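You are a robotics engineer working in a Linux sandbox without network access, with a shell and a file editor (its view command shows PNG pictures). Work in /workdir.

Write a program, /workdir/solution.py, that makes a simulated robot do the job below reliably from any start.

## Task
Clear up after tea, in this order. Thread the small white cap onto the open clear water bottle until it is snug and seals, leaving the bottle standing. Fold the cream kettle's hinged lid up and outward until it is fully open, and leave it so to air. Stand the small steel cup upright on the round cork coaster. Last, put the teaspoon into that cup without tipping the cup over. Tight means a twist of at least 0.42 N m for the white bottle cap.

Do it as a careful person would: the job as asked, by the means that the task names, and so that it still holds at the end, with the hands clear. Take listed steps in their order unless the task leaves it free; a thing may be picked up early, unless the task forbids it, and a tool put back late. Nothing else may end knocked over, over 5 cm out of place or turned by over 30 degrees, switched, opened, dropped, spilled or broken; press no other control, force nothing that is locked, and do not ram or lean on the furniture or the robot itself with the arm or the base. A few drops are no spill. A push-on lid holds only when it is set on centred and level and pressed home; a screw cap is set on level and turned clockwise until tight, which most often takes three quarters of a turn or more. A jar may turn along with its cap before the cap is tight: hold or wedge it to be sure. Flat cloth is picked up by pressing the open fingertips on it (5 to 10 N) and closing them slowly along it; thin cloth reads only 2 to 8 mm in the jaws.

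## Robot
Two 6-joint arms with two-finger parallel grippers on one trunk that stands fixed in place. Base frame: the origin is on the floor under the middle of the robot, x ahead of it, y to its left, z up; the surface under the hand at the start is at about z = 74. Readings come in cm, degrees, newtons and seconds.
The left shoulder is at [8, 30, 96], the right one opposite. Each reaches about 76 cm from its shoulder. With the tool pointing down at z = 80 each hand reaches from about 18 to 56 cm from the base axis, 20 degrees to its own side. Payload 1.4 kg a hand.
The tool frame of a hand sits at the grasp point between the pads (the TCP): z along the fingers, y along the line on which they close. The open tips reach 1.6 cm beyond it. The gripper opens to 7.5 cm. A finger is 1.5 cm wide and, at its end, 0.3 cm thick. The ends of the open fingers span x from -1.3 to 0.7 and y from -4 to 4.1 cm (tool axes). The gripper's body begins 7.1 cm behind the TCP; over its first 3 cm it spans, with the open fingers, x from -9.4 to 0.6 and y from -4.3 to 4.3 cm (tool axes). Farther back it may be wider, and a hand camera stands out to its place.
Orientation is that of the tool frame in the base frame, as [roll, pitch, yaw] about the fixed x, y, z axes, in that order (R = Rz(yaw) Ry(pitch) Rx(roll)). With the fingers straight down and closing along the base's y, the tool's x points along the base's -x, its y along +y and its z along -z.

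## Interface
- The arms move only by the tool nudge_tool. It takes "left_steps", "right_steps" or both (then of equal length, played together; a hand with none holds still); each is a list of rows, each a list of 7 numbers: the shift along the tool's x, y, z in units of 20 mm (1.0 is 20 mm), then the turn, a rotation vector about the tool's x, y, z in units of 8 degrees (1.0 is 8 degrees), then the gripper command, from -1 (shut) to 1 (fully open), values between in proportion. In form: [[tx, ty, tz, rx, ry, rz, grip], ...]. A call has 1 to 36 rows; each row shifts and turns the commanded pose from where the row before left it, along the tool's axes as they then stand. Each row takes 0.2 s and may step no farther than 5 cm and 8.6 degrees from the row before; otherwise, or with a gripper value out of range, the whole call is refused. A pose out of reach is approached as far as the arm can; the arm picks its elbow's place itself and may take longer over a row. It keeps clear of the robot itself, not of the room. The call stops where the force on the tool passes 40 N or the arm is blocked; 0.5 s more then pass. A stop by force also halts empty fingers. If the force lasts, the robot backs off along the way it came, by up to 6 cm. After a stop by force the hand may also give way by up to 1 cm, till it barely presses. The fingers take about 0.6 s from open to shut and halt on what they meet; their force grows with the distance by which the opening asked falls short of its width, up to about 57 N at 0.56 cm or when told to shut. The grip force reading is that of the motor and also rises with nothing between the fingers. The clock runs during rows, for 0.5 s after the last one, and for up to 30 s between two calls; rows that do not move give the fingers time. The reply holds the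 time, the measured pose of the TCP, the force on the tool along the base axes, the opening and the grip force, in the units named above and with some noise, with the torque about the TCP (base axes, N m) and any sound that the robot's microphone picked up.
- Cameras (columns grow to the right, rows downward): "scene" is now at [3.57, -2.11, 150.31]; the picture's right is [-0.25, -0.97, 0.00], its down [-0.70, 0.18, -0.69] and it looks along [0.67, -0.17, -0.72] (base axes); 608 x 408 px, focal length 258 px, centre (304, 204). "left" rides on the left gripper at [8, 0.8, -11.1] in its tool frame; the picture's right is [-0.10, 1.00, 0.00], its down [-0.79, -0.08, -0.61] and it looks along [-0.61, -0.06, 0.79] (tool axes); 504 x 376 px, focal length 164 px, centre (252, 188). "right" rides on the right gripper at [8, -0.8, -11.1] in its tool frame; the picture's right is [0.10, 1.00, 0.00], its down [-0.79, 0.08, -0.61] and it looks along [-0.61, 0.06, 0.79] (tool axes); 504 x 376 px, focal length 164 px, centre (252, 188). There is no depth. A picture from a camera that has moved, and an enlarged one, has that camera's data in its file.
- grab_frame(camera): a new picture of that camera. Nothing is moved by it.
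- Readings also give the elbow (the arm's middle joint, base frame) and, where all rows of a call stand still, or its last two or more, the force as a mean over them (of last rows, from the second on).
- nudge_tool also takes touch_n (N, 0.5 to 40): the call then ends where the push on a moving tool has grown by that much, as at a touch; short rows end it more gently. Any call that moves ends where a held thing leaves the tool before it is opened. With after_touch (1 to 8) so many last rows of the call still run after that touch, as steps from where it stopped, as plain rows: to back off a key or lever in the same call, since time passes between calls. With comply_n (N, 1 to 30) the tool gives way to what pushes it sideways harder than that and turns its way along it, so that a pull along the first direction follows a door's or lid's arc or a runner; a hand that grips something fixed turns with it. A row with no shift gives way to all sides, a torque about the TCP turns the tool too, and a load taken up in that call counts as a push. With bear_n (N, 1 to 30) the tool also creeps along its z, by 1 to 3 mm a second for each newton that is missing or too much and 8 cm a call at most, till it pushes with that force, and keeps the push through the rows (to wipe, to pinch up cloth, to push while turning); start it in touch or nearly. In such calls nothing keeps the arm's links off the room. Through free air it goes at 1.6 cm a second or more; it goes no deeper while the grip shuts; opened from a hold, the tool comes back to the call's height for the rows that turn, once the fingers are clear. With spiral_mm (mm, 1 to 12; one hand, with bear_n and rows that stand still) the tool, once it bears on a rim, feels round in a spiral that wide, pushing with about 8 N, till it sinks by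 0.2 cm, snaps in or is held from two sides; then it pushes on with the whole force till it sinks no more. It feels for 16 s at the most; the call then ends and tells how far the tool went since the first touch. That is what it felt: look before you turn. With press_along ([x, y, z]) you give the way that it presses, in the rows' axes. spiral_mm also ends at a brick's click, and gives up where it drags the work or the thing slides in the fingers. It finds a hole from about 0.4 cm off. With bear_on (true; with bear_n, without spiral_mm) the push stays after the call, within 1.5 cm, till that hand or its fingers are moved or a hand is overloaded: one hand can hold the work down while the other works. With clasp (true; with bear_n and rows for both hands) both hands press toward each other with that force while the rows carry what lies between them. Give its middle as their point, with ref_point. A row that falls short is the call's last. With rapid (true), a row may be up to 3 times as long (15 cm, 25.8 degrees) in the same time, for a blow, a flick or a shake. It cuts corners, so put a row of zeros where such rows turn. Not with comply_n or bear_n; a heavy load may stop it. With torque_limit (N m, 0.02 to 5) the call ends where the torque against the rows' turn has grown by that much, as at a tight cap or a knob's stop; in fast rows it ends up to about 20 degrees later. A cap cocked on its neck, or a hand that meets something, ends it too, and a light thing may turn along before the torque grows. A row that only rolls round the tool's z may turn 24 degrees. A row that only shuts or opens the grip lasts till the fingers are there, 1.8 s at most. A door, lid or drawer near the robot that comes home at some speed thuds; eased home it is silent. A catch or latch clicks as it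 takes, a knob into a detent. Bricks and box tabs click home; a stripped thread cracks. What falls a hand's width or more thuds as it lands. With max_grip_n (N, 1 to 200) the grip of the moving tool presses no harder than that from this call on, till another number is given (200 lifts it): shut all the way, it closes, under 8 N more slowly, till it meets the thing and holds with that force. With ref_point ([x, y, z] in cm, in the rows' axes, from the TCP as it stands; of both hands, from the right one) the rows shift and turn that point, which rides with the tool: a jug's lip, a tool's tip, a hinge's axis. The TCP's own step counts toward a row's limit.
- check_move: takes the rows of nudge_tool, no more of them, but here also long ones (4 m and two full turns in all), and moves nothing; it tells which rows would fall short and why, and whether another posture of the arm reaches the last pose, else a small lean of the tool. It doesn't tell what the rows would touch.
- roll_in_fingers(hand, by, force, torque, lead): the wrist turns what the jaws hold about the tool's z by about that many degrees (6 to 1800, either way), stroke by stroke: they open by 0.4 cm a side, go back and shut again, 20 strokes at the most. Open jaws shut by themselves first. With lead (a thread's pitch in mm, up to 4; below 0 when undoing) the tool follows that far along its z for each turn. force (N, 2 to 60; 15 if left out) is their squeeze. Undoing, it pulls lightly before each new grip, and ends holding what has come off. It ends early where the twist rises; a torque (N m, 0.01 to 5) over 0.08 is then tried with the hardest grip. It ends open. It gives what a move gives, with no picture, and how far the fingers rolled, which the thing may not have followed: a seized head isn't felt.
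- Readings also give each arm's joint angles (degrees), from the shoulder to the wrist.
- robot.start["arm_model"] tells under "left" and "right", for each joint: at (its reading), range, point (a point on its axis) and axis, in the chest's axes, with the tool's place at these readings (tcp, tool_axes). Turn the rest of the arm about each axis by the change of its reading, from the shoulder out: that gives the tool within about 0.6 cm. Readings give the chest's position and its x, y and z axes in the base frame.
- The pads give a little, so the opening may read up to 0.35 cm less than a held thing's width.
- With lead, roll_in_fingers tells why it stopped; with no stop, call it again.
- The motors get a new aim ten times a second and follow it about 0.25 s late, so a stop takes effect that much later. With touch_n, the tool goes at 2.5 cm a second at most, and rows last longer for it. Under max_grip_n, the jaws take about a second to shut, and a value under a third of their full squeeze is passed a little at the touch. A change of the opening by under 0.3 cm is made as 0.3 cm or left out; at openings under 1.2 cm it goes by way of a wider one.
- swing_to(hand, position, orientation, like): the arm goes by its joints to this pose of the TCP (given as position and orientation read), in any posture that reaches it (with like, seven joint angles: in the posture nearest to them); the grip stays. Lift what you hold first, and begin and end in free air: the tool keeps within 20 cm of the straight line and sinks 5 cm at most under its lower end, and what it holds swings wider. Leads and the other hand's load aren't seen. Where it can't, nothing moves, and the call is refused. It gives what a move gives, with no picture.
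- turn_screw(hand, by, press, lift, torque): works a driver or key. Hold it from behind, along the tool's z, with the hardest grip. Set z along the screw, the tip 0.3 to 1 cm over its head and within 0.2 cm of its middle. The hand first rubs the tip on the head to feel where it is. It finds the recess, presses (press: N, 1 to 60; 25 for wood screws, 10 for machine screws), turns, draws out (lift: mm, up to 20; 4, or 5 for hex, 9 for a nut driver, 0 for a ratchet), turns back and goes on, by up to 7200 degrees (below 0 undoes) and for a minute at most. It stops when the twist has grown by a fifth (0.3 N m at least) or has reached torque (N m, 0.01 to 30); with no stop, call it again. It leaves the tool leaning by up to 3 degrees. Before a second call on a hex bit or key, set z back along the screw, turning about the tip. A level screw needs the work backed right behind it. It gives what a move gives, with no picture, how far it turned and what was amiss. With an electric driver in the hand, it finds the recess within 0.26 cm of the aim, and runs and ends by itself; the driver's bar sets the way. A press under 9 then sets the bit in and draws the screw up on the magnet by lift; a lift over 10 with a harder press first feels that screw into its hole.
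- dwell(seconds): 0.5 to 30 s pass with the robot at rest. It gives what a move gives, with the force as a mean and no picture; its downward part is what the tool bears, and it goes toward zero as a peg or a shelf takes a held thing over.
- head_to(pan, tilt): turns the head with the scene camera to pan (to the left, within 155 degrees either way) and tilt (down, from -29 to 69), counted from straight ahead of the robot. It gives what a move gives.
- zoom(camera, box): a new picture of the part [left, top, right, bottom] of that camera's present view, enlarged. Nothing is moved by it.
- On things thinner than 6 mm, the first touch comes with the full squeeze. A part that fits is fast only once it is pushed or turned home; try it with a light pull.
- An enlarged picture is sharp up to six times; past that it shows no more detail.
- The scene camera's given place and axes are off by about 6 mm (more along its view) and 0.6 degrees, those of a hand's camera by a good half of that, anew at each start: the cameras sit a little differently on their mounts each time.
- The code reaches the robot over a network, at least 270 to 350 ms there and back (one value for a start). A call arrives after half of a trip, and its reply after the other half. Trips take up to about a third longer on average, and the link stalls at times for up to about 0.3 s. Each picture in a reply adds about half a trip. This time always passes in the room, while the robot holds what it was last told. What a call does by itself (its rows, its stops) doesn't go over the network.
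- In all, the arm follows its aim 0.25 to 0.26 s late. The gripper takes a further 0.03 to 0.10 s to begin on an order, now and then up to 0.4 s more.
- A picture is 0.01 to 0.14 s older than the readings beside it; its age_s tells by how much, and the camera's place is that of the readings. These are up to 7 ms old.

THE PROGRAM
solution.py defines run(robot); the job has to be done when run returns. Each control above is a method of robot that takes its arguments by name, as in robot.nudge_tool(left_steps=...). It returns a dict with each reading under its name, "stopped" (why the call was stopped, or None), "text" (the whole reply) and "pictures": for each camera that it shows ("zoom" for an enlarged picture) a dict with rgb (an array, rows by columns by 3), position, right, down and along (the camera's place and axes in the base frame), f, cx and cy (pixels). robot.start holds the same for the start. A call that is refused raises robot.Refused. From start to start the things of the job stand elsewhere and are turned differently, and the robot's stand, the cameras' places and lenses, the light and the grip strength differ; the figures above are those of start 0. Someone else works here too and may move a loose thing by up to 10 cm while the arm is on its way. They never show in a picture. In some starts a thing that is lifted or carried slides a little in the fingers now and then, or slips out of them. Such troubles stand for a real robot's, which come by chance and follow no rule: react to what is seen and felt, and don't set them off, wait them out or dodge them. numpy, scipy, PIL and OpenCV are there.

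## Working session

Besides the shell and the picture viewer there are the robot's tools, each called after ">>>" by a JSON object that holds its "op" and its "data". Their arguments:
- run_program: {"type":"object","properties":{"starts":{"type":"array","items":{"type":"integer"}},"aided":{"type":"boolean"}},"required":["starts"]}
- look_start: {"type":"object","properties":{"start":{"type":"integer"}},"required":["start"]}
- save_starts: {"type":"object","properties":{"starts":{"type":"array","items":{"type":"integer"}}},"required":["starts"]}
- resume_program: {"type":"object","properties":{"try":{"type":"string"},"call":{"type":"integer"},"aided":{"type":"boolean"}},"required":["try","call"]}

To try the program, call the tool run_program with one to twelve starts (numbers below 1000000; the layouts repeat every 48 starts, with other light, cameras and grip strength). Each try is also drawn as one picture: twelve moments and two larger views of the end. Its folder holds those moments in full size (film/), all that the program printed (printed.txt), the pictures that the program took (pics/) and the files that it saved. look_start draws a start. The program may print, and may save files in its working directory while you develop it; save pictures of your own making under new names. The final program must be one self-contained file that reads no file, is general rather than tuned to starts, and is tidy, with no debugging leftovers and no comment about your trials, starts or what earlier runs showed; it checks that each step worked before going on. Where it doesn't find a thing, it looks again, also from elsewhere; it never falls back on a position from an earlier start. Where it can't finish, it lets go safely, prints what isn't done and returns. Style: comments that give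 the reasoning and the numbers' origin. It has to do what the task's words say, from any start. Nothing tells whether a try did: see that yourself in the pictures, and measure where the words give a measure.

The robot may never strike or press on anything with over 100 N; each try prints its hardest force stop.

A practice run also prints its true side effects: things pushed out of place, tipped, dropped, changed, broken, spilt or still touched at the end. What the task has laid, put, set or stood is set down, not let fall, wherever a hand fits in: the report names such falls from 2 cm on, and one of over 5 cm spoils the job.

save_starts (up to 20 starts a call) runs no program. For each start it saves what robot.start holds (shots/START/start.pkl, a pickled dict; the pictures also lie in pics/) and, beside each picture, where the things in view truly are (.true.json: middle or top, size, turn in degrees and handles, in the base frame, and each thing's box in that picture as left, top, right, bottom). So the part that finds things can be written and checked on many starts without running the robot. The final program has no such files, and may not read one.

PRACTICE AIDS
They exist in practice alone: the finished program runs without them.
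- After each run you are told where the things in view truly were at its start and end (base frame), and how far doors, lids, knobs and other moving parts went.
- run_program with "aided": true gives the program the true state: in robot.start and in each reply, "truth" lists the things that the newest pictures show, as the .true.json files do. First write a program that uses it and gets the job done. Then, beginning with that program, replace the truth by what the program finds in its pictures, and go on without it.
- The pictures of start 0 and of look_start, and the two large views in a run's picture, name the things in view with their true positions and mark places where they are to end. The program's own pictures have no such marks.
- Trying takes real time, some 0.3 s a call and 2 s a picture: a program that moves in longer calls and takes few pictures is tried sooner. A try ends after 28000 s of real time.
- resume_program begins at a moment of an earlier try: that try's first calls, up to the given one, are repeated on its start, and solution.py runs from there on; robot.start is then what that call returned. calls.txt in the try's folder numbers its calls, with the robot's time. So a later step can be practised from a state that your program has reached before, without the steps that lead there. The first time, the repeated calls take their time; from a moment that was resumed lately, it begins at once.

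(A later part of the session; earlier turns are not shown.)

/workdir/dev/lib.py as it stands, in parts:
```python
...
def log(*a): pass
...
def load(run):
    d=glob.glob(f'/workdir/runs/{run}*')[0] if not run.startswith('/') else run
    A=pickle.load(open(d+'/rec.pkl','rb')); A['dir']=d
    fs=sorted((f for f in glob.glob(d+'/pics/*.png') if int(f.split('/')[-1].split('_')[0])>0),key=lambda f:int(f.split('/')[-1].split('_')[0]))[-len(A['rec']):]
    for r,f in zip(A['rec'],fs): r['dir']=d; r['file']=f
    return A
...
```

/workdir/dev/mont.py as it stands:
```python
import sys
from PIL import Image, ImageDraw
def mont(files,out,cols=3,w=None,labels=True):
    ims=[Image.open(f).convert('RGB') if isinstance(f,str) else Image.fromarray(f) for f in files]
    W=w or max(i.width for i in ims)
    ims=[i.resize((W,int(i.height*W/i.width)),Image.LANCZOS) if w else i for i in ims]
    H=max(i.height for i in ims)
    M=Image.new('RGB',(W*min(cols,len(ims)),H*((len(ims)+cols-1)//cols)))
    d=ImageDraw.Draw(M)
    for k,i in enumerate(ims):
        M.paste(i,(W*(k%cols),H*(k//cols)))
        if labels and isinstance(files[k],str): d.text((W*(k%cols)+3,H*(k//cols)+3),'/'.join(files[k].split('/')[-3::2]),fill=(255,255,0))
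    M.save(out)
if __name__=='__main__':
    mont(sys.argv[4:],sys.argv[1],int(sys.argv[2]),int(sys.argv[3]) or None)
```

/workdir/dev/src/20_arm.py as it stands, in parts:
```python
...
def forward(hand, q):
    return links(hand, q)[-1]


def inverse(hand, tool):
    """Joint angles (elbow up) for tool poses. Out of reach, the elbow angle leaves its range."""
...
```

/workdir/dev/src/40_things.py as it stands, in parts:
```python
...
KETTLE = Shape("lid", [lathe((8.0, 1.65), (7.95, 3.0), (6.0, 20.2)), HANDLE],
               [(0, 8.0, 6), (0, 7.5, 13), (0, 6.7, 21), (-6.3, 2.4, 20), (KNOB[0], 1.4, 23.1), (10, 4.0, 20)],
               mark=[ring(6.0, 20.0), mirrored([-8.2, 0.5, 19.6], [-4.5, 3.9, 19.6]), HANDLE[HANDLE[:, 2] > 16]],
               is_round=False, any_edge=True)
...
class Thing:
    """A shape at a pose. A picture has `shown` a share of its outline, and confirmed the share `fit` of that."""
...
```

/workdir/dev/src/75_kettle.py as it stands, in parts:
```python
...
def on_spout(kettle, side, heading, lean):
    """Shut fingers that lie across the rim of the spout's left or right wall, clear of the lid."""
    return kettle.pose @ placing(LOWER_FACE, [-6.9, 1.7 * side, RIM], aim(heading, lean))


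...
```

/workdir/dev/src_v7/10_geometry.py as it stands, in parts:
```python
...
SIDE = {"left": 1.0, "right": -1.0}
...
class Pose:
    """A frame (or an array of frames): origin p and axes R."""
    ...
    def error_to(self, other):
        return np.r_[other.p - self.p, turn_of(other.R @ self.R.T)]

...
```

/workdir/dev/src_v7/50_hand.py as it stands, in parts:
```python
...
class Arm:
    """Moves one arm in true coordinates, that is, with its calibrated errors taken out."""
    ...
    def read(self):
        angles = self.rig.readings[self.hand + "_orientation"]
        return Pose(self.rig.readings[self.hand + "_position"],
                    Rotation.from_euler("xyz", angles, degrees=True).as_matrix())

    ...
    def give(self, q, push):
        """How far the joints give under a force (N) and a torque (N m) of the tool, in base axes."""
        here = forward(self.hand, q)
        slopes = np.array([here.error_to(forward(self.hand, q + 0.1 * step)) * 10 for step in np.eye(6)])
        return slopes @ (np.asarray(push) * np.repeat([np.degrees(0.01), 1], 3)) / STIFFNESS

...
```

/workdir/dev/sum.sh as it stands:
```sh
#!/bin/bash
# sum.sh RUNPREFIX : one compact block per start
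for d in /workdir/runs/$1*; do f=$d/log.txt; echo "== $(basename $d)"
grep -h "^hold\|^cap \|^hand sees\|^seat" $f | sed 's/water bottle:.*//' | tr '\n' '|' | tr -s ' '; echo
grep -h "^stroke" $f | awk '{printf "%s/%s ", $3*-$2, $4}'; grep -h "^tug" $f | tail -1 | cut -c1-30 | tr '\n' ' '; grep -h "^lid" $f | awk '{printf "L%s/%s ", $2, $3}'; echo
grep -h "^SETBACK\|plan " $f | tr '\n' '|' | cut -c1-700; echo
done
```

>>> {"op": "run_program", "data": {"starts": [9,10,13,14,15,16], "aided": true}}

```text
start 9: the program ran to its end; ended at 505 s after 304 calls; force stops 0; side effects: none; picture: runs/032_start9/film.png
truly, at the start (base frame, cm): water bottle middle [41.8, 15.5, 82.9], turned -170.0 degrees; kettle lid middle [61.3, -8.4, 93.9], turned to -0.0 degrees (shut 0.0, open 82.0); steel cup middle [41.4, -25.2, 76.6], turned 55.0 degrees; coaster middle [42.4, -7.6, 74.3], turned -68.0 degrees; teaspoon middle [29.9, 3.6, 74.7], turned 118.0 degrees; white bottle cap middle [51.0, 17.5, 74.8], turned -180.0 degrees; kettle switch middle [66.5, -18.2, 76.2], turned to -0.0 degrees (shut 0.0, open 14.0); battery middle [60.5, -51.0, 74.5], turned 90.0 degrees; kettle middle [64.1, -8.5, 83.8], turned 0.0 degrees; battery middle [63.0, -51.0, 74.5], turned -100.0 degrees; used battery box middle [58.0, -60.5, 76.2], turned -180.0 degrees; wipe pack lid middle [74.5, 41.5, 79.0], turned to -0.0 degrees (shut 0.0, open 150.0); wet wipe pack middle [74.5, 41.5, 76.6], turned 112.0 degrees; drying cloth middle [77.9, -37.2, 74.1], its own corners [[88.5, -21.3, 74.2], [62.9, -26.3, 74.5], [67.7, -52.2, 74.1], [93.2, -47.1, 74.3]], 100% lying open
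truly, at the end (base frame, cm): water bottle middle [42.0, 15.2, 82.9], turned -171.0 degrees; kettle lid middle [66.4, -9.0, 99.6], turned to 81.8 degrees (shut 0.0, open 82.0); steel cup middle [42.3, -7.1, 77.2], turned 72.0 degrees; coaster middle [42.4, -7.6, 74.3], turned -68.0 degrees; teaspoon middle [42.3, -10.0, 79.4], turned 90.0 degrees; white bottle cap middle [42.0, 15.2, 91.3], turned 93.0 degrees; battery middle [60.5, -51.0, 74.5], turned 90.0 degrees; used battery box middle [58.0, -60.5, 76.2], turned -180.0 degrees
truly, parts that move: kettle lid turns from 0 (shut) to 82 (open) degrees: -0 at the start, -0 to 82 on the way, 81.8 at the end; kettle switch turns from 0 (shut) to 14 (open) degrees: -0 at the start, -0 to -0 on the way, 0 at the end; wipe pack lid turns from 0 (shut) to 150 (open) degrees: -0 at the start, -0 to -0 on the way, -0 at the end
All is done.

start 10: the program ran to its end; ended at 541 s after 347 calls; force stops 0; side effects: none; picture: runs/032_start10/film.png
truly, at the start (base frame, cm): water bottle middle [60.2, 11.4, 82.9], turned 142.0 degrees; kettle lid middle [66.5, -4.9, 93.9], turned to -0.0 degrees (shut 0.0, open 82.0); steel cup middle [42.1, -20.8, 76.6], turned 76.0 degrees; coaster middle [50.5, -4.1, 74.3], turned -23.0 degrees; teaspoon middle [29.0, 2.5, 74.7], turned 52.0 degrees; white bottle cap middle [56.2, 21.0, 74.8], turned -180.0 degrees; battery middle [60.5, -51.0, 74.5], turned 90.0 degrees; battery middle [63.0, -51.0, 74.5], turned -100.0 degrees; kettle switch middle [71.7, -14.7, 76.2], turned to -0.0 degrees (shut 0.0, open 14.0); used battery box middle [58.0, -60.5, 76.2], turned -180.0 degrees; wipe pack lid middle [74.5, 41.5, 79.0], turned to -0.0 degrees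 (shut 0.0, open 150.0); kettle middle [69.3, -5.0, 83.8], turned 0.0 degrees; wet wipe pack middle [74.5, 41.5, 76.6], turned 112.0 degrees; drying cloth middle [77.9, -37.2, 74.1], its own corners [[88.5, -21.3, 74.2], [62.9, -26.3, 74.5], [67.7, -52.2, 74.1], [93.2, -47.1, 74.3]], 100% lying open
truly, at the end (base frame, cm): water bottle middle [60.3, 11.3, 82.9], turned 141.0 degrees; kettle lid middle [71.7, -5.4, 99.6], turned to 81.7 degrees (shut 0.0, open 82.0); steel cup middle [50.0, -3.3, 77.2], turned 79.0 degrees; coaster middle [50.5, -4.1, 74.3], turned -23.0 degrees; teaspoon middle [49.9, -6.2, 79.4], turned 91.0 degrees; battery middle [60.5, -51.0, 74.5], turned 90.0 degrees; white bottle cap middle [60.3, 11.3, 91.3], turned 146.0 degrees; used battery box middle [58.0, -60.5, 76.2], turned -180.0 degrees; battery middle [63.0, -51.0, 74.5], turned -100.0 degrees
truly, parts that move: kettle lid turns from 0 (shut) to 82 (open) degrees: -0 at the start, -0 to 82 on the way, 81.7 at the end; kettle switch turns from 0 (shut) to 14 (open) degrees: -0 at the start, -0 to -0 on the way, 0 at the end; wipe pack lid turns from 0 (shut) to 150 (open) degrees: -0 at the start, -0 to -0 on the way, -0 at the end
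Setback: the cup isn't where it was.
All is done.

start 13: the program ran to its end; ended at 548 s after 353 calls; force stops 0; side effects: none; picture: runs/032_start13/film.png
truly, at the start (base frame, cm): water bottle middle [48.0, 10.0, 82.9], turned -99.0 degrees; kettle lid middle [72.2, -4.9, 93.9], turned to -0.0 degrees (shut 0.0, open 82.0); steel cup middle [58.1, -13.5, 76.6], turned -105.0 degrees; coaster middle [57.0, -1.2, 74.3], turned 78.0 degrees; teaspoon middle [34.1, -7.1, 74.7], turned -164.0 degrees; white bottle cap middle [61.9, 21.0, 74.8], turned -180.0 degrees; battery middle [60.5, -51.0, 74.5], turned 90.0 degrees; used battery box middle [58.0, -60.5, 76.2], turned -180.0 degrees; wipe pack lid middle [74.5, 41.5, 79.0], turned to -0.0 degrees (shut 0.0, open 150.0); wet wipe pack middle [74.5, 41.5, 76.6], turned 112.0 degrees; drying cloth middle [77.9, -37.2, 74.1], its own corners [[88.5, -21.3, 74.2], [62.9, -26.3, 74.5], [67.7, -52.2, 74.1], [93.2, -47.1, 74.3]], 100% lying open; kettle switch middle [77.4, -14.7, 76.2], turned to -0.0 degrees (shut 0.0, open 14.0); kettle middle [75.0, -5.0, 83.8], turned 0.0 degrees
truly, at the end (base frame, cm): water bottle middle [48.1, 10.1, 82.9], turned -103.0 degrees; kettle lid middle [77.4, -5.4, 99.6], turned to 81.7 degrees (shut 0.0, open 82.0); steel cup middle [56.5, -1.2, 77.2], turned -94.0 degrees; coaster middle [57.0, -1.2, 74.3], turned 78.0 degrees; teaspoon middle [58.5, 0.9, 79.4], turned -134.0 degrees; white bottle cap middle [48.1, 10.1, 91.3], turned 128.0 degrees; battery middle [60.5, -51.0, 74.5], turned 90.0 degrees; used battery box middle [58.0, -60.5, 76.2], turned -180.0 degrees; battery middle [63.0, -51.0, 74.5], turned -100.0 degrees
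truly, parts that move: kettle lid turns from 0 (shut) to 82 (open) degrees: -0 at the start, -0 to 82 on the way, 81.7 at the end; wipe pack lid turns from 0 (shut) to 150 (open) degrees: -0 at the start, -0 to -0 on the way, -0 at the end; kettle switch turns from 0 (shut) to 14 (open) degrees: -0 at the start, -0 to -0 on the way, 0 at the end; flat remote power key slides from 0 (shut) to 1 (open) mm: -0 at the start, -0 to -0 on the way, -0 at the end
Setback: the cup isn't where it was.
All is done.

start 14: the program ran to its end; ended at 482 s after 307 calls; force stops 0; side effects: none; picture: runs/032_start14/film.png
truly, at the start (base frame, cm): water bottle middle [41.9, 21.8, 82.9], turned 55.0 degrees; kettle lid middle [65.9, -4.9, 93.9], turned to -0.0 degrees (shut 0.0, open 82.0); steel cup middle [49.0, -24.9, 76.6], turned 7.0 degrees; coaster middle [47.9, 5.0, 74.3], turned -26.0 degrees; teaspoon middle [31.0, -14.7, 74.7], turned 61.0 degrees; white bottle cap middle [55.6, 21.0, 74.8], turned -180.0 degrees; battery middle [60.5, -51.0, 74.5], turned 90.0 degrees; battery middle [63.0, -51.0, 74.5], turned -100.0 degrees; kettle switch middle [71.1, -14.7, 76.2], turned to -0.0 degrees (shut 0.0, open 14.0); wipe pack lid middle [74.5, 41.5, 79.0], turned to -0.0 degrees (shut 0.0, open 150.0); used battery box middle [58.0, -60.5, 76.2], turned -180.0 degrees; wet wipe pack middle [74.5, 41.5, 76.6], turned 112.0 degrees; kettle middle [68.7, -5.0, 83.8], turned 0.0 degrees; drying cloth middle [77.9, -37.2, 74.1], its own corners [[88.5, -21.3, 74.2], [62.9, -26.3, 74.5], [67.7, -52.2, 74.1], [93.2, -47.1, 74.3]], 100% lying open
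truly, at the end (base frame, cm): water bottle middle [42.1, 21.6, 82.9], turned 54.0 degrees; kettle lid middle [71.2, -5.3, 99.6], turned to 81.7 degrees (shut 0.0, open 82.0); steel cup middle [47.8, 5.1, 77.2], turned 8.0 degrees; coaster middle [47.9, 5.0, 74.3], turned -26.0 degrees; teaspoon middle [50.7, 3.5, 79.7], turned 150.0 degrees; white bottle cap middle [42.1, 21.6, 91.3], turned 140.0 degrees; battery middle [60.5, -51.0, 74.5], turned 90.0 degrees; used battery box middle [58.0, -60.5, 76.2], turned -180.0 degrees
truly, parts that move: kettle lid turns from 0 (shut) to 82 (open) degrees: -0 at the start, -0 to 82 on the way, 81.7 at the end; kettle switch turns from 0 (shut) to 14 (open) degrees: -0 at the start, -0 to -0 on the way, 0 at the end; wipe pack lid turns from 0 (shut) to 150 (open) degrees: -0 at the start, -0 to -0 on the way, -0 at the end
All is done.

start 15: the program ran to its end; ended at 730 s after 464 calls; force stops 0; side effects: none; picture: runs/032_start15/film.png
truly, at the start (base frame, cm): water bottle middle [49.7, 18.3, 82.9], turned -43.0 degrees; kettle lid middle [70.4, -9.9, 93.9], turned to -0.0 degrees (shut 0.0, open 82.0); steel cup middle [55.6, -37.6, 76.6], turned 156.0 degrees; coaster middle [44.0, -6.9, 74.3], turned 130.0 degrees; teaspoon middle [36.2, -19.5, 74.7], turned 14.0 degrees; white bottle cap middle [60.1, 16.0, 74.8], turned -180.0 degrees; battery middle [65.5, -56.0, 74.5], turned 90.0 degrees; kettle middle [73.2, -10.0, 83.8], turned 0.0 degrees; kettle switch middle [75.6, -19.7, 76.2], turned to -0.0 degrees (shut 0.0, open 14.0); battery middle [68.0, -56.0, 74.5], turned -100.0 degrees; wipe pack lid middle [79.5, 36.5, 79.0], turned to -0.0 degrees (shut 0.0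, open 150.0); wet wipe pack middle [79.5, 36.5, 76.6], turned 112.0 degrees; used battery box middle [63.0, -65.5, 76.2], turned -180.0 degrees
truly, at the end (base frame, cm): water bottle middle [49.9, 18.2, 82.9], turned -47.0 degrees; kettle lid middle [76.7, -10.8, 99.6], turned to 81.8 degrees (shut 0.0, open 82.0); steel cup middle [37.0, -0.3, 77.2], turned 158.0 degrees; coaster middle [37.7, -0.4, 74.3], turned 129.0 degrees; teaspoon middle [35.1, 1.9, 79.4], turned -43.0 degrees; white bottle cap middle [49.9, 18.2, 91.3], turned 147.0 degrees
truly, parts that move: kettle lid turns from 0 (shut) to 82 (open) degrees: -0 at the start, -0 to 82 on the way, 81.8 at the end; kettle switch turns from 0 (shut) to 14 (open) degrees: -0 at the start, -0 to -0 on the way, 0 at the end; wipe pack lid turns from 0 (shut) to 150 (open) degrees: -0 at the start, -0 to -0 on the way, -0 at the end
Setback: the left hand was held up on its way.
Setback: the left hand was held up on its way.
Setback: the left hand was held up on its way.
Setback: the left hand was held up on its way.
Setback: the kettle's lid doesn't give.
All is done.

start 16: the program ran to its end; ended at 490 s after 306 calls; force stops 0; side effects: none; picture: runs/032_start16/film.png
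truly, at the start (base frame, cm): water bottle middle [42.7, 22.8, 82.9], turned -26.0 degrees; kettle lid middle [66.3, -1.1, 93.9], turned to -0.0 degrees (shut 0.0, open 82.0); steel cup middle [47.1, -15.2, 76.6], turned 126.0 degrees; coaster middle [49.0, 3.3, 74.3], turned -126.0 degrees; teaspoon middle [35.8, -5.8, 74.7], turned -83.0 degrees; white bottle cap middle [56.0, 24.8, 74.8], turned -180.0 degrees; battery middle [68.0, -51.0, 74.5], turned -100.0 degrees; kettle switch middle [71.5, -10.9, 76.2], turned to -0.0 degrees (shut 0.0, open 14.0); used battery box middle [63.0, -60.5, 76.2], turned -180.0 degrees; kettle middle [69.1, -1.2, 83.8], turned 0.0 degrees
truly, at the end (base frame, cm): water bottle middle [43.0, 22.8, 82.9], turned -27.0 degrees; kettle lid middle [71.7, -1.2, 99.6], turned to 82.0 degrees (shut 0.0, open 82.0); steel cup middle [48.9, 3.3, 77.2], turned 124.0 degrees; coaster middle [49.0, 3.3, 74.3], turned -126.0 degrees; teaspoon middle [49.7, 6.1, 79.4], turned -106.0 degrees; white bottle cap middle [43.0, 22.8, 91.3], turned 96.0 degrees
truly, parts that move: kettle lid turns from 0 (shut) to 82 (open) degrees: -0 at the start, -0 to 82 on the way, 82 at the end; kettle switch turns from 0 (shut) to 14 (open) degrees: -0 at the start, -0 to -0 on the way, 0 at the end; wipe pack lid turns from 0 (shut) to 150 (open) degrees: -0 at the start, -0 to -0 on the way, -0 at the end
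All is done.
```

```bash
cd /workdir; dev/sum.sh 032; grep -h "^handle" runs/032*/log.txt | cut -c1-100; grep -n "SETBACK" -B6 runs/032_start15/log.txt | cut -c1-330 | head -60
```

```text
== 032_start10
hold 38.0 91.0 12.7 1.19 0.13 cap [-50. 40. 5. -65.]|hand sees bottle [-0.51 -0.02 0.39] [ 0.41 -0.31 -0. ] 0.85 0.8 |seat 0.2 [ 0.04 0.19 -0.82]|
70.09/0.07 69.31/0.07 69.25/0.1 69.29/0.13 69.39/0.09 69.24/0.06 26.13/0.75 6.02/0.9 tug 20.0 4.53 2.2 None L84.0/0.2 L86.0/0.2 L82.0/0.84 L80.0/0.82 L82.0/0.81 L80.0/0.81 
cup plan right -75.0 0.0 -1.0 0.0 2.21|SETBACK the cup isn't where it was|cup plan right -75.0 0.0 -1.0 0.0 2.21|spoon plan left 180.0 0.0 90.0 2.11|

== 032_start13
hold 78.0 91.0 12.7 1.49 -0.79 cap [ 0. 25. 35. -85.]|hand sees bottle [-0.3 0.24 0.29] [-0.19 -0.09 -0. ] 0.95 0.79 |seat 0.2 [ 0.14 -0.04 -0.08]|seat 0.4 [ 0.12 0.11 -0.98]|
119.73/0.07 119.68/0.09 119.45/0.04 84.71/0.72 5.32/0.78 tug 22.0 3.61 2.22 None L62.0/0.21 L62.0/0.21 L82.0/0.9 L82.0/0.9 L82.0/0.9 L82.0/0.9 
cup plan right -15.0 20.0 -1.0 0.0 2.95|SETBACK the cup isn't where it was|cup plan right -15.0 20.0 -1.0 0.0 2.95|spoon plan right 180.0 0.0 -135.0 2.0|

== 032_start14
hold 30.0 79.0 10.0 1.6 -1.1 cap [ 50. 0. 95. -30.]|hand sees bottle [-0.1 -0.16 0.24] [-0.01 -0.07 -0. ] 0.75 1.0 |seat 0.2 [-0.01 -0.01 -0.19]|seat 0.4 [ 0.08 0.17 -0.91]|
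124.12/0.14 124.52/0.07 124.52/0.1 69.63/0.82 4.43/0.84 tug 16.0 3.06 2.24 None L88.0/0.19 L88.0/0.19 L82.0/0.9 L82.0/0.9 L82.0/0.89 
cup plan right -45.0 0.0 -1.0 0.0 2.85|spoon plan right 0.0 5.0 150.0 1.89|

== 032_start15
hold 30.0 91.0 12.7 1.49 1.02 cap [-50. 25. 5. -90.]|hand sees bottle [-0.27 -0.36 0.44] [-0.23 -0.34 -0. ] 0.74 0.82 |seat 0.2 [ 0.2 0.14 -0.78]|
94.79/0.09 94.19/0.08 94.12/0.02 94.3/0.15 71.16/0.76 5.19/0.86 tug 14.0 2.55 2.15 None L78.0/0.24 L78.0/0.24 L74.0/0.27 L74.0/0.27 L74.0/0.26 L74.0/0.27 L74.0/0.27 L74.0/0.27 L82.0/0.83 L82.0/0.82 L82.0/0.83 
SETBACK the left hand was held up on its way|SETBACK the left hand was held up on its way|SETBACK the left hand was held up on its way|SETBACK the left hand was held up on its way|SETBACK the kettle's lid doesn't give|cup plan right 30.0 0.0 1.0 0.0 2.85|spoon plan right 0.0 0.0 -45.0 2.55|

== 032_start16
hold 22.0 79.0 10.0 1.6 -1.06 cap [ 70. 0. 85. -40.]|hand sees bottle [-0.19 -0.51 0.66] [ 0.7 -0.6 -0. ] 0.77 1.0 |seat 0.2 [ 0.11 -0.05 -0.11]|seat 0.4 [-0.17 0.37 -0.84]|
123.77/0.11 123.87/0.08 123.15/0.08 72.36/0.74 4.66/0.81 tug 18.0 2.77 2.21 None L80.0/0.21 L80.0/0.21 L84.0/0.74 L84.0/0.74 L84.0/0.74 
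cup plan right -60.0 0.0 -1.0 0.0 2.85|spoon plan right 180.0 0.0 -105.0 3.1|

== 032_start9
hold -2.0 79.0 10.0 1.6 -0.9 cap [ 60. 0. 60. -65.]|hand sees bottle [-0.31 -0.18 0.52] [ 0.25 -0.2 -0. ] 0.7 1.0 |seat 0.2 [ 0.08 -0.03 -0.92]|
123.73/0.09 124.23/0.14 124.52/0.05 73.63/0.78 4.53/0.81 tug 24.0 4.31 2.21 None L62.0/0.21 L62.0/0.21 L82.0/0.91 L84.0/0.91 L82.0/0.91 
cup plan right 0.0 0.0 1.0 15.0 2.85|spoon plan left 180.0 0.0 90.0 2.9|

handle 88.39 0.96 1.0 teaspoon:[49.9, -6.2, 79.4] y91.0 t40
handle -131.4 0.94 1.0 teaspoon:[58.5, 0.9, 79.4] y-134.0 t40
handle 150.42 0.96 1.0 teaspoon:[50.7, 3.5, 79.7] y150.0 t43
handle -42.84 0.91 1.0 teaspoon:[35.1, 1.9, 79.4] y-43.0 t40
handle -105.18 0.94 1.0 teaspoon:[49.7, 6.1, 79.4] y-106.0 t40
handle 86.39 0.96 1.0 teaspoon:[42.3, -10.0, 79.4] y90.0 t40
227-  #231 375.9 r n=7 [ 71.26 -10.56 101.72] F [-3.9, -0.3, -1.4] T [0.26, -0.31, 0.06] g 2.15 56.7 {'rapid': True} stops so far: 1
228-tug 26.0 5.31 2.15 None
229-  #232 380.6 l n=19 [64.21 -8.57 94.68] F [0.3, 0.4, 2.9] T [-0.01, -0.01, -0.07] g 0.0 0.1  stops so far: 1
230-  #233 381.6 l n=1 [64.33 -8.37 94.71] F [-1.5, -0.7, 0.5] T [-0.08, -0.03, -0.04] g 0.0 0.1  stops so far: 1
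231-  #234 383.9 r n=7 [ 73.01 -11.96 100.95] F [-2.2, -0.9, -0.9] T [-0.96, -0.32, 0.34] g 2.15 57.0  stops so far: 1
232-  #235 385.5 l n=4 [64.35 -5.04 93.03] F [9.9, -5.2, -2.8] T [0.11, 0.07, -0.06] g 0.0 0.0  stops so far: 1
233:SETBACK the left hand was held up on its way
--
240-  #243 392.4 l n=1 [63.62 -4.71 91.08] F [-1.9, 1.4, -0.9] T [-0.03, -0.04, -0.03] g 2.4 0.1  stops so far: 1
241-  #244 394.6 l n=7 [57.83 -0.22 91.13] F [4.3, -4.3, -1.1] T [0.06, 0.04, 0.03] g 2.4 0.2  stops so far: 1
242-  #245 395.9 r n=1 [ 73.09 -11.67 100.88] F [7.5, 1.5, 0.5] T [-0.21, -0.04, 0.16] g 2.15 57.0  stops so far: 1
243-  #246 397.2 r n=1 [ 73.03 -11.61 100.85] F [1.9, -0.7, 0.7] T [-0.04, -0.14, 0.0] g 4.55 0.1  stops so far: 1
244-  #247 399.5 r n=7 [ 66.78 -14.26 102.22] F [7.4, 1.8, 1.0] T [0.02, 0.13, -0.02] g 4.55 0.0  stops so far: 1
245-  #248 406.4 l n=30 [26.86 37.86 99.64] F [-0.5, -0.7, -2.3] T [0.02, -0.04, -0.01] g 2.4 0.0  stops so far: 1
246:SETBACK the left hand was held up on its way
--
273-  #271 434.8 r n=1 [ 71.4  -11.22  96.51] F [-1.0, -0.2, 1.5] T [0.0, -0.04, 0.01] g 4.95 0.1  stops so far: 1
274-  #272 435.8 r n=1 [ 71.29 -11.02  96.53] F [8.9, 1.7, 2.0] T [-0.03, 0.07, -0.03] g 4.95 0.2  stops so far: 1
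275-  #273 437.6 r n=1 [ 71.35 -10.91  96.64] F [-1.6, 0.5, 1.7] T [0.11, -0.17, 0.0] g 2.2 57.2 {'max_grip_n': 200} stops so far: 1
276-  #274 439.0 l n=1 [26.86 37.91 99.77] F [1.0, -0.5, 0.1] T [0.06, -0.01, -0.02] g 0.0 42.1  stops so far: 1
277-  #275 440.1 l n=36 [ 28.85  37.32 101.72] F [-5.7, -0.9, -3.6] T [-0.02, -0.05, -0.03] g 0.0 42.0  left hand out of reach, approached as far as the arm can: row 1 (row 1: joint 4 at its end (1 is at the shoulder); short by 0.5 cm and 1.0 degrees)|stops so far: 1
278-  #276 441.4 l n=2 [28.3  34.92 99.93] F [5.2, 2.5, 3.5] T [0.04, -0.01, -0.09] g 0.0 42.6  stops so far: 1
279:SETBACK the left hand was held up on its way
--
283-spot cup scene [ 56.82 -38.39  74.  ] 0.0 0.0 steel cup:[55.6, -37.6, 76.6] y156.0 t0
284-spot spoon scene [ 37.04 -19.96  74.  ] 0.99 1.0 teaspoon:[36.2, -19.5, 74.7] y14.0 t0
285-  #283 446.8 r n=1 [ 71.36 -10.93  96.67] F [4.2, 1.0, 2.4] T [0.0, 0.07, -0.06] g 2.2 56.9  stops so far: 1
286-  #284 448.1 r n=1 [ 71.29 -10.92  96.52] F [2.7, -1.1, 2.6] T [0.03, -0.04, -0.05] g 4.6 0.1  stops so far: 1
287-  #285 450.3 r n=7 [ 64.72 -13.21  97.61] F [6.2, 2.4, 0.4] T [0.0, 0.03, -0.08] g 4.6 0.1  stops so far: 1
288-  #286 451.4 l n=14 [ 28.1   34.42 101.58] F [-3.6, 0.1, -0.9] T [-0.02, -0.04, -0.02] g 0.0 42.2  left hand out of reach, approached as far as the arm can: row 1 (row 1: joint 4 at its end (1 is at the shoulder); short by 2.5 cm and 5.0 degrees)|stops so far: 1
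289:SETBACK the left hand was held up on its way
--
334-tug 10.0 0.33 2.2 None
335-  #325 507.5 l n=2 [65.85 -8.67 94.16] F [0.3, -0.2, 10.3] T [-0.1, -0.03, 0.01] g 0.0 41.9  stops so far: 1
336-  #326 509.7 r n=7 [ 71.97 -10.99  98.2 ] F [5.3, 1.0, -0.9] T [0.28, 0.14, -0.04] g 2.2 57.5 {'rapid': True} stops so far: 1
337-tug 12.0 1.54 2.2 None
338-  #327 512.0 l n=7 [65.96 -8.77 94.63] F [-8.9, 5.7, 0.5] T [-0.1, -0.1, -0.04] g 0.0 42.2  stops so far: 1
339-  #328 513.1 l n=1 [65.95 -8.75 94.73] F [-0.1, 0.5, -1.1] T [0.02, 0.01, -0.04] g 0.0 42.0  stops so far: 1
340:SETBACK the kettle's lid doesn't give
```

```bash
cd /workdir; sed -n '180,252p' runs/032_start15/log.txt | cut -c1-260;  sed -n '312,340p' runs/032_start15/log.txt | cut -c1-200
```

```text
spot kettle scene [ 71.44 -10.42  74.  ] 0.99 1.0 kettle:[73.2, -10.0, 83.8] y0.0 t0
lid 78.0 0.24 kettle:[73.2, -10.0, 83.8] y0.0 t0 kettle lid:[70.4, -9.9, 93.9] yNone tNone
take the knob right 25.0 70.0 3.31
press left -55.0 82.0 0.89
prop left -40.0 86.0 2.46
push right 25.0 82.0 2.38
  #200 311.1 r n=1 [ 26.99 -37.89  97.07] F [0.0, 0.0, -2.2] T [-0.02, -0.04, -0.02] g 4.97 0.1  
  #201 317.2 r n=26 [ 66.47 -12.15  98.38] F [-4.6, -1.3, -0.3] T [-0.05, 0.01, -0.03] g 4.97 0.1  
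again kettle scene [ 71.44 -10.42  74.  ] [ 71.44 -10.42  74.  ] 0.98 0.74 kettle:[73.2, -10.0, 83.8] y0.0 t0
  #203 320.3 r n=8 [ 69.66 -10.89  96.25] F [-6.3, -2.7, 0.8] T [-0.02, -0.08, 0.04] g 4.97 0.0  
  #204 321.5 r n=1 [ 69.76 -10.87  96.23] F [-12.3, -3.3, -1.9] T [0.04, -0.12, 0.07] g 4.97 0.0  
  #205 322.5 r n=1 [ 69.96 -10.64  96.25] F [-6.6, -1.9, 0.6] T [-0.01, 0.02, 0.03] g 4.97 0.0  
  #206 323.8 r n=1 [ 69.91 -10.34  96.45] F [-0.3, -1.2, 0.5] T [0.22, -0.41, 0.03] g 2.17 56.8 {'max_grip_n': 200} 
  #207 326.4 l n=1 [26.73 37.99 96.82] F [2.1, -0.1, 0.1] T [-0.01, 0.02, 0.01] g 0.0 0.1  
  #208 333.9 l n=33 [62.02 -5.14 96.35] F [-9.3, 4.5, 0.1] T [0.0, -0.1, 0.02] g 0.0 0.0  
  #209 336.4 l n=8 [64.61 -8.5  95.17] F [-13.3, 8.8, 0.7] T [-0.1, -0.16, -0.05] g 0.0 0.1  
  #210 338.1 l n=4 [64.6  -8.34 94.41] F [1.2, 0.4, 5.4] T [0.0, 0.08, 0.0] g 0.0 0.2  
  #211 340.3 r n=7 [ 69.99 -10.56  96.62] F [4.5, 0.6, -0.8] T [0.02, -0.17, -0.06] g 2.17 57.0 {'rapid': True} 
tug 6.0 0.2 2.17 None
  #212 341.6 l n=2 [64.56 -8.38 94.32] F [-0.4, 0.6, 7.2] T [-0.02, 0.01, 0.03] g 0.0 1.4  
  #213 343.9 r n=7 [ 69.98 -10.54  96.6 ] F [2.5, -0.1, -1.4] T [0.05, -0.11, -0.03] g 2.17 57.2 {'rapid': True} 
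tug 8.0 0.18 2.17 None
  #214 345.1 l n=2 [64.49 -8.4  94.23] F [-5.8, 3.0, 8.0] T [-0.14, -0.07, -0.06] g 0.0 0.2  
  #215 347.4 r n=7 [ 69.99 -10.55  96.58] F [-1.4, 0.1, -2.6] T [0.03, -0.15, 0.01] g 2.17 56.8 {'rapid': True} 
tug 10.0 0.16 2.17 None
  #216 348.6 l n=2 [64.47 -8.4  94.14] F [-1.6, 0.9, 8.2] T [-0.08, -0.09, -0.01] g 0.0 0.9  
  #217 350.9 r n=7 [ 70.   -10.48  96.6 ] F [6.6, 1.2, 0.2] T [-0.04, 0.02, -0.07] g 2.17 57.1 {'rapid': True} 
tug 12.0 0.18 2.17 None
  #218 352.2 l n=2 [64.45 -8.3  94.01] F [1.7, 0.2, 10.8] T [-0.09, -0.02, 0.08] g 0.0 0.4  
  #219 354.5 r n=7 [ 70.05 -10.62  96.54] F [-8.5, -1.4, -2.1] T [0.07, -0.26, -0.07] g 2.17 56.9 {'rapid': True} 
tug 14.0 0.12 2.17 None
  #220 355.8 l n=2 [64.43 -8.32 93.88] F [-2.9, 1.5, 11.4] T [-0.13, -0.06, 0.04] g 0.0 0.7  
  #221 358.0 r n=7 [ 69.99 -10.45  96.55] F [-2.8, -0.2, -1.4] T [0.09, -0.08, -0.03] g 2.17 57.5 {'rapid': True} 
tug 16.0 0.13 2.17 None
  #222 359.2 l n=2 [64.39 -8.33 93.78] F [-3.5, 3.0, 13.1] T [-0.2, -0.11, 0.04] g 0.0 0.7  
  #223 361.5 r n=7 [ 69.95 -10.34  96.55] F [3.2, 0.0, -1.3] T [0.12, -0.08, 0.12] g 2.17 56.8 {'rapid': True} 
tug 18.0 0.14 2.17 None
  #224 362.8 l n=2 [64.32 -8.39 93.74] F [0.7, 0.0, 15.2] T [-0.12, -0.08, 0.03] g 0.03 1.3  
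  #225 365.0 r n=7 [ 70.01 -10.5   96.58] F [-5.6, -2.5, -3.1] T [0.09, -0.26, 0.1] g 2.17 57.1 {'rapid': True} 
tug 20.0 0.16 2.17 None
  #226 366.2 l n=2 [64.31 -8.35 93.53] F [-1.6, 1.8, 16.5] T [-0.19, -0.1, 0.03] g 0.03 1.2  
  #227 368.4 r n=7 [ 70.02 -10.48  96.63] F [-0.1, -0.1, -4.5] T [0.1, -0.56, -0.06] g 2.17 56.9 {'rapid': True} 
tug 22.0 0.21 2.17 None
  #228 369.7 l n=2 [64.26 -8.27 93.3 ] F [-4.7, 3.3, 17.3] T [-0.26, -0.2, 0.09] g 0.03 1.6  
  #229 371.9 r n=7 [ 70.04 -10.58  96.56] F [3.1, 1.2, 0.7] T [-0.11, 0.15, -0.14] g 2.17 57.2 {'rapid': True} 
tug 24.0 0.14 2.17 None
  #230 373.6 l n=2 [64.56 -8.43 95.28] F [-10.1, 6.1, 3.3] T [0.08, -0.09, 0.07] g 0.0 0.0  stops so far: 1|stopped in row 2 (left hand): the arm was blocked; the commanded pose is now the measured one
  #231 375.9 r n=7 [ 71.26 -10.56 101.72] F [-3.9, -0.3, -1.4] T [0.26, -0.31, 0.06] g 2.15 56.7 {'rapid': True} stops so far: 1
tug 26.0 5.31 2.15 None
  #232 380.6 l n=19 [64.21 -8.57 94.68] F [0.3, 0.4, 2.9] T [-0.01, -0.01, -0.07] g 0.0 0.1  stops so far: 1
  #233 381.6 l n=1 [64.33 -8.37 94.71] F [-1.5, -0.7, 0.5] T [-0.08, -0.03, -0.04] g 0.0 0.1  stops so far: 1
  #234 383.9 r n=7 [ 73.01 -11.96 100.95] F [-2.2, -0.9, -0.9] T [-0.96, -0.32, 0.34] g 2.15 57.0  stops so far: 1
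  #235 385.5 l n=4 [64.35 -5.04 93.03] F [9.9, -5.2, -2.8] T [0.11, 0.07, -0.06] g 0.0 0.0  stops so far: 1
SETBACK the left hand was held up on its way
spot kettle scene [ 73.   -11.28  74.  ] 0.63 0.55 kettle:[74.4, -11.2, 84.2] y-3.0 t3
spot bottle scene [51.05 18.08 74.  ] 1.0 0.35 water bottle:[49.9, 18.2, 82.9] y-47.0 t0
spot coaster scene [38.65 -0.63 74.  ] 1.0 1.0 coaster:[37.7, -0.4, 74.3] y129.0 t0
spot cup scene [ 56.79 -38.34  74.  ] 1.0 0.26 steel cup:[55.6, -37.6, 76.6] y156.0 t0
spot spoon scene [ 37.03 -19.96  74.  ] 0.99 1.0 teaspoon:[36.2, -19.5, 74.7] y14.0 t0
  #242 391.1 l n=1 [63.68 -4.68 91.13] F [0.4, -0.6, 1.0] T [0.04, -0.02, 0.04] g 0.0 0.1  stops so far: 1
  #243 392.4 l n=1 [63.62 -4.71 91.08] F [-1.9, 1.4, -0.9] T [-0.03, -0.04, -0.03] g 2.4 0.1  stops so far: 1
  #244 394.6 l n=7 [57.83 -0.22 91.13] F [4.3, -4.3, -1.1] T [0.06, 0.04, 0.03] g 2.4 0.2  stops so far: 1
  #245 395.9 r n=1 [ 73.09 -11.67 100.88] F [7.5, 1.5, 0.5] T [-0.21, -0.04, 0.16] g 2.15 57.0  stops so far: 1
  #246 397.2 r n=1 [ 73.03 -11.61 100.85] F [1.9, -0.7, 0.7] T [-0.04, -0.14, 0.0] g 4.55 0.1  stops so far: 1
  #247 399.5 r n=7 [ 66.78 -14.26 102.22] F [7.4, 1.8, 1.0] T [0.02, 0.13, -0.02] g 4.55 0.0  stops so far: 1
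  #248 406.4 l n=30 [26.86 37.86 99.64] F [-0.5, -0.7, -2.3] T [0.02, -0.04, -0.01] g 2.4 0.0  stops so far: 1
SETBACK the left hand was held up on its way
spot kettle scene [ 72.87 -10.99  74.  ] 0.97 0.84 kettle:[74.6, -10.7, 83.8] y-3.0 t0
spot bottle scene [51.06 18.09 74.  ] 0.99 1.0 water bottle:[49.9, 18.2, 82.9] y-47.0 t0
spot coaster scene [38.63 -0.65 74.  ] 1.0 1.0 coaster:[37.7, -0.4, 74.3] y129.0 t0
spot cup scene [ 56.79 -38.36  74.  ] 1.0 0.89 steel cup:[55.6, -37.6, 76.6] y156.0 t0
spot spoon scene [ 37.02 -19.96  74.  ] 0.98 1.0 teaspoon:[36.2, -19.5, 74.7] y14.0 t0
  #255 415.3 r n=18 [ 26.87 -37.96  96.98] F [4.5, -0.6, 1.1] T [-0.02, -0.02, -0.08] g 4.55 0.0  stops so far: 1
  #305 473.4 r n=24 [ 67.79 -12.74  98.02] F [-9.8, -2.3, -1.0] T [0.01, 0.08, -0.01] g 5.0 0.1  stops so far: 1
  #306 474.5 r n=1 [ 67.78 -12.67  98.02] F [7.2, 1.3, -0.3] T [-0.02, 0.06, -0.01] g 5.0 0.1  stops so far: 1
again kettle scene [ 72.87 -10.99  74.  ] [ 72.87 -10.98  74.  ] 0.98 0.74 kettle:[74.6, -10.7, 83.8] y-3.0 t0
  #308 477.5 r n=8 [ 71.33 -11.13  96.57] F [-9.8, -2.6, -0.7] T [0.0, -0.12, 0.03] g 5.0 0.1  stops so far: 1
  #309 478.6 r n=1 [ 71.29 -11.04  96.57] F [1.1, 0.4, 2.2] T [-0.05, 0.07, 0.0] g 5.0 0.1  stops so far: 1
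  #310 479.6 r n=1 [ 71.32 -11.1   96.51] F [-2.1, -0.9, 2.0] T [-0.01, 0.09, -0.01] g 5.0 0.6  stops so far: 1
  #311 480.7 r n=1 [ 71.31 -11.03  96.55] F [2.3, -0.2, 1.7] T [-0.01, 0.06, 0.0] g 5.0 0.0  stops so far: 1
  #312 481.8 r n=1 [ 71.33 -11.1   96.47] F [-0.3, -0.7, 2.2] T [-0.05, 0.06, 0.01] g 5.0 0.4  stops so far: 1
  #313 482.9 r n=1 [ 71.32 -11.05  96.49] F [-3.5, -1.7, -0.1] T [0.03, -0.02, -0.04] g 5.0 0.2  stops so far: 1
  #314 484.1 r n=1 [ 71.38 -10.95  96.69] F [-1.8, -2.0, 1.8] T [0.04, -0.2, -0.02] g 2.2 57.1 {'max_grip_n': 200} stops so far: 1
  #315 485.3 l n=1 [27.16 38.15 97.03] F [1.4, 0.4, 0.4] T [0.04, 0.02, 0.05] g 0.0 42.3  stops so far: 1
  #316 491.9 l n=29 [64.09 -5.43 96.19] F [-4.1, 3.1, 0.6] T [0.12, 0.1, 0.02] g 0.0 42.2  stops so far: 1
  #317 494.2 l n=7 [66.15 -8.77 95.19] F [-13.0, 8.4, 1.2] T [-0.06, -0.09, -0.06] g 0.0 42.4  stops so far: 1
  #318 495.3 l n=1 [66.03 -8.76 95.01] F [5.2, -1.8, -0.1] T [-0.03, 0.0, -0.03] g 0.0 42.0  stops so far: 1
  #319 497.0 l n=4 [65.91 -8.7  94.44] F [2.4, -0.5, 4.9] T [0.05, 0.04, 0.04] g 0.0 41.7  stops so far: 1
  #320 499.2 r n=7 [ 71.43 -11.15  96.86] F [1.9, 0.1, -1.7] T [-0.04, 0.14, 0.03] g 2.2 56.7 {'rapid': True} stops so far: 1
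tug 6.0 0.19 2.2 None
  #321 500.4 l n=2 [65.91 -8.68 94.32] F [-1.6, 1.9, 7.6] T [-0.01, -0.04, 0.05] g 0.0 41.9  stops so far: 1
  #322 502.7 r n=7 [ 71.45 -11.14  96.87] F [-1.9, -0.1, -0.6] T [0.04, 0.19, -0.04] g 2.17 56.9 {'rapid': True} stops so far: 1
tug 8.0 0.2 2.17 None
  #323 504.0 l n=2 [65.88 -8.68 94.27] F [2.5, 0.4, 8.5] T [-0.05, 0.01, 0.02] g 0.0 41.7  stops so far: 1
  #324 506.2 r n=7 [ 71.43 -10.92  97.  ] F [-5.3, -2.0, -1.5] T [0.18, 0.0, 0.2] g 2.2 56.9 {'rapid': True} stops so far: 1
tug 10.0 0.33 2.2 None
  #325 507.5 l n=2 [65.85 -8.67 94.16] F [0.3, -0.2, 10.3] T [-0.1, -0.03, 0.01] g 0.0 41.9  stops so far: 1
  #326 509.7 r n=7 [ 71.97 -10.99  98.2 ] F [5.3, 1.0, -0.9] T [0.28, 0.14, -0.04] g 2.2 57.5 {'rapid': True} stops so far: 1
tug 12.0 1.54 2.2 None
  #327 512.0 l n=7 [65.96 -8.77 94.63] F [-8.9, 5.7, 0.5] T [-0.1, -0.1, -0.04] g 0.0 42.2  stops so far: 1
  #328 513.1 l n=1 [65.95 -8.75 94.73] F [-0.1, 0.5, -1.1] T [0.02, 0.01, -0.04] g 0.0 42.0  stops so far: 1
SETBACK the kettle's lid doesn't give
```

```bash
cd /workdir; sed -n '226,232p' runs/032_start15/calls.txt | cut -c1-420; python3 - <<'E'
exec(open('/workdir/dev/lib.py').read())
for d in sorted(glob.glob('/workdir/runs/03[0-2]*')):
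    A=load(d)
    L=[l for l in open(d+'/log.txt')]
    pulls=[float(l.split()[1]) for l in L if l.startswith('tug')]
    pr=[l.split() for l in L if l.startswith('press')][0]
    r=[r for r in A['rec'] if r.get('name')=='kettle'][1]; k=Thing(KETTLE,Pose(*r['thing'])); hand=pr[1]
    q=inverse(hand,on_spout(k,SIDE[hand],float(pr[2]),float(pr[3])))
    class X: pass
    x=X(); x.hand=hand
    out=[]
    for f in (0.8*max(pulls),):
        g=Arm.give(x,q,np.r_[0,0,-f,0,0,0]); e=forward(hand,q).error_to(forward(hand,q+g)); out.append((round(f,1),g,np.linalg.norm(e[:3]).round(1),np.linalg.norm(e[3:]).round(1)))
    print(d[-11:],*out[0])
E
```

```text
226 366.2 s nudge_tool
227 368.4 s nudge_tool
228 369.7 s nudge_tool
229 371.9 s nudge_tool
230 373.6 s nudge_tool
231 375.9 s nudge_tool
232 380.6 s nudge_tool
030_start11 14.4 [ 0.    5.85  4.27 17.26 -0.84 -0.  ] 15.6 27.4
030_start12 20.8 [ 0.    8.73  6.14 23.23  1.83 -0.  ] 21.5 38.1
/030_start2 14.4 [ 0.    6.49  4.51 18.16 -0.32 -0.  ] 17.8 29.2
/030_start4 16.0 [ 0.    6.09  4.53 18.21 -1.29 -0.  ] 15.6 28.9
/030_start5 12.8 [ 0.    5.15  3.76 15.1  -0.84 -0.  ] 13.6 24.0
/030_start8 19.2 [ 0.    7.43  5.49 22.07 -1.47 -0.  ] 19.0 35.0
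/031_start0 19.2 [ 0.    8.61  5.92 22.14 -1.45 -0.  ] 21.7 36.7
/031_start1 19.2 [ 0.    7.73  5.55 21.39  1.71 -0.  ] 19.2 34.7
/031_start2 14.4 [ 0.    6.54  4.56 18.59 -0.2  -0.  ] 18.3 29.7
/031_start6 16.0 [ 0.    7.46  5.05 19.4  -0.52 -0.  ] 19.6 31.9
/031_start7 11.2 [ 0.    5.    3.45 12.91 -0.85 -0.  ] 12.9 21.4
/031_start8 19.2 [ 0.    7.42  5.49 22.04 -1.49 -0.  ] 19.0 35.0
032_start10 16.0 [ 0.    6.84  4.82 18.57 -1.17 -0.  ] 17.6 30.2
032_start13 17.6 [ 0.    8.23  5.57 21.31 -0.58 -0.  ] 21.6 35.1
032_start14 12.8 [ 0.    5.5   3.87 14.86 -0.93 -0.  ] 14.2 24.2
032_start15 20.8 [ 0.   10.04  6.72 24.62 -1.34 -0.  ] 25.7 41.4
032_start16 14.4 [ 0.    6.05  4.26 16.21 -1.23 -0.  ] 15.2 26.5
/032_start9 19.2 [ 0.    8.04  5.79 23.14 -1.08 -0.  ] 21.2 37.0
```

```bash
cd /workdir; cat > solution.py <<'E'
import numpy as np
from scipy.spatial.transform import Rotation as Ro
def show(tag,r,h='left'):
    print(tag,r['time_s'],r[h+'_position'],r[h+'_orientation'],r[h+'_force'],r['right_position'],r['right_orientation'],'|'.join(l for l in r['text'].split('\n') if not l.startswith(('left_', 'right_', 'chest', 'head', 'time')))[:400])
def move(robot,r,h,d,n):
    R=Ro.from_euler('xyz',r[h+'_orientation'],degrees=True).as_matrix()
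    return robot.nudge_tool(**{h+'_steps':[[*(R.T@np.array(d)/n/2).tolist(),0,0,0,-1]]*n})
def run(robot):
    r=robot.start; show('start',r)
    r=robot.dwell(seconds=1); show('dwell',r)
    try:
        r=robot.swing_to(hand='left',position=r['left_position'],orientation=r['left_orientation'],like=r['left_joint angles']); show('swing',r)
    except robot.Refused as e: print('refused',e)
    r0=r
    r=move(robot,r,'left',[0,0,4],3); show('up',r)
    r=move(robot,r0,'left',[-20,20,0],10); show('back',r)
    for k in range(2):
        r=robot.swing_to(hand='left',position=r['left_position'],orientation=r['left_orientation'],like=r['left_joint angles']); show('swing',r)
    r=robot.swing_to(hand='left',position=r['left_position'],orientation=r['left_orientation']); show('swing',r)
    try:
        r=robot.swing_to(hand='right',position=r['right_position'],orientation=r['right_orientation'],like=r['right_joint angles']); show('swing r',r)
    except robot.Refused as e: print('refused',e)
E
```

```text
(no output)
```

>>> {"op": "resume_program", "data": {"try": "032_start15", "call": 230}}

```text
start 15: the program ran to its end; ended at 385 s after 8 calls; force stops 0; side effects: kettle lid is still touched; picture: runs/033_start15/film.png
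truly, at the start (base frame, cm): water bottle middle [49.7, 18.3, 82.9], turned -43.0 degrees; kettle lid middle [70.4, -9.9, 93.9], turned to -0.0 degrees (shut 0.0, open 82.0); steel cup middle [55.6, -37.6, 76.6], turned 156.0 degrees; coaster middle [44.0, -6.9, 74.3], turned 130.0 degrees; teaspoon middle [36.2, -19.5, 74.7], turned 14.0 degrees; white bottle cap middle [60.1, 16.0, 74.8], turned -180.0 degrees; battery middle [65.5, -56.0, 74.5], turned 90.0 degrees; kettle middle [73.2, -10.0, 83.8], turned 0.0 degrees; kettle switch middle [75.6, -19.7, 76.2], turned to -0.0 degrees (shut 0.0, open 14.0); battery middle [68.0, -56.0, 74.5], turned -100.0 degrees; wipe pack lid middle [79.5, 36.5, 79.0], turned to -0.0 degrees (shut 0.0, open 150.0); wet wipe pack middle [79.5, 36.5, 76.6], turned 112.0 degrees; used battery box middle [63.0, -65.5, 76.2], turned -180.0 degrees
truly, at the end (base frame, cm): water bottle middle [49.9, 18.2, 82.9], turned -47.0 degrees; kettle lid middle [70.4, -10.0, 93.9], turned to 0.0 degrees (shut 0.0, open 82.0); steel cup middle [55.6, -37.6, 76.6], turned 156.0 degrees; coaster middle [37.7, -0.4, 74.3], turned 129.0 degrees; teaspoon middle [36.2, -19.5, 74.7], turned 14.0 degrees; kettle middle [73.2, -10.0, 83.8], turned 0.0 degrees; kettle switch middle [75.7, -19.7, 76.2], turned to 0.0 degrees (shut 0.0, open 14.0); blue bottle cap middle [95.7, -1.1, 89.8], turned 180.0 degrees; frosted bottle middle [95.7, -1.1, 82.1], turned -180.0 degrees; toothpick tray middle [94.0, -23.5, 74.4], turned -160.0 degrees; drying cloth middle [82.9, -42.2, 74.1], its own corners [[93.5, -26.3, 74.2], [67.9, -31.3, 74.5], [72.7, -57.2, 74.1], [98.2, -52.1, 74.3]], 100% lying open; steel flask middle [97.0, 17.9, 84.6], turned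 60.0 degrees
truly, parts that move: kettle lid turns from 0 (shut) to 82 (open) degrees: -0 at the start, -0 to 0.2 on the way, 0 at the end; kettle switch turns from 0 (shut) to 14 (open) degrees: -0 at the start, -0 to -0 on the way, 0 at the end; wipe pack lid turns from 0 (shut) to 150 (open) degrees: -0 at the start, -0 to -0 on the way, -0 at the end
start 373.6 [63.95, -8.49, 95.05] [142.8, 83.3, 86.5] [-9.9, 6.0, 2.9] [69.69, -10.36, 95.69] [-179.5, 69.6, -151.3] left joints allow a turn about the tool's z of: [110.0, -120.0]|stops so far: 1|stopped in row 2 (left hand): the arm was blocked; the commanded pose is now the measured one
dwell 375.5 [63.87, -8.49, 94.35] [156.1, 82.4, 99.7] [-5.2, 2.2, -0.5] [69.67, -10.33, 95.7] [-179.4, 69.6, -151.2] stops so far: 1
swing 376.5 [63.95, -8.46, 94.46] [154.9, 82.4, 98.5] [0.4, 0.0, 0.4] [69.67, -10.32, 95.7] [-179.4, 69.6, -151.2] stops so far: 1
up 378.1 [63.61, -8.31, 95.59] [170.5, 80.2, 113.9] [-3.0, 1.8, -3.3] [69.67, -10.32, 95.71] [-179.4, 69.6, -151.2] left joints allow a turn about the tool's z of: [110.0, -120.0]|stops so far: 1
back 380.9 [43.92, 11.25, 98.21] [161.5, 82.2, 105.1] [5.1, -2.9, -0.6] [69.66, -10.32, 95.7] [-179.4, 69.5, -151.2] left joints allow a turn about the tool's z of: [100.0, -130.0]|stops so far: 1
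swing 382.0 [43.89, 11.16, 98.21] [161.9, 82.2, 105.5] [0.4, -0.1, 0.8] [69.66, -10.32, 95.7] [-179.4, 69.5, -151.2] stops so far: 1
swing 383.1 [43.87, 11.14, 98.21] [161.8, 82.2, 105.3] [0.5, -0.3, 0.2] [69.66, -10.32, 95.7] [-179.4, 69.5, -151.2] stops so far: 1
swing 384.1 [43.86, 11.12, 98.21] [161.8, 82.2, 105.3] [0.3, 0.6, 0.1] [69.66, -10.32, 95.71] [-179.4, 69.5, -151.2] stops so far: 1
swing r 385.1 [43.86, 11.12, 98.21] [161.8, 82.2, 105.3] [0.6, 0.7, 0.0] [69.66, -10.33, 95.7] [-179.4, 69.5, -151.1] stops so far: 1
```

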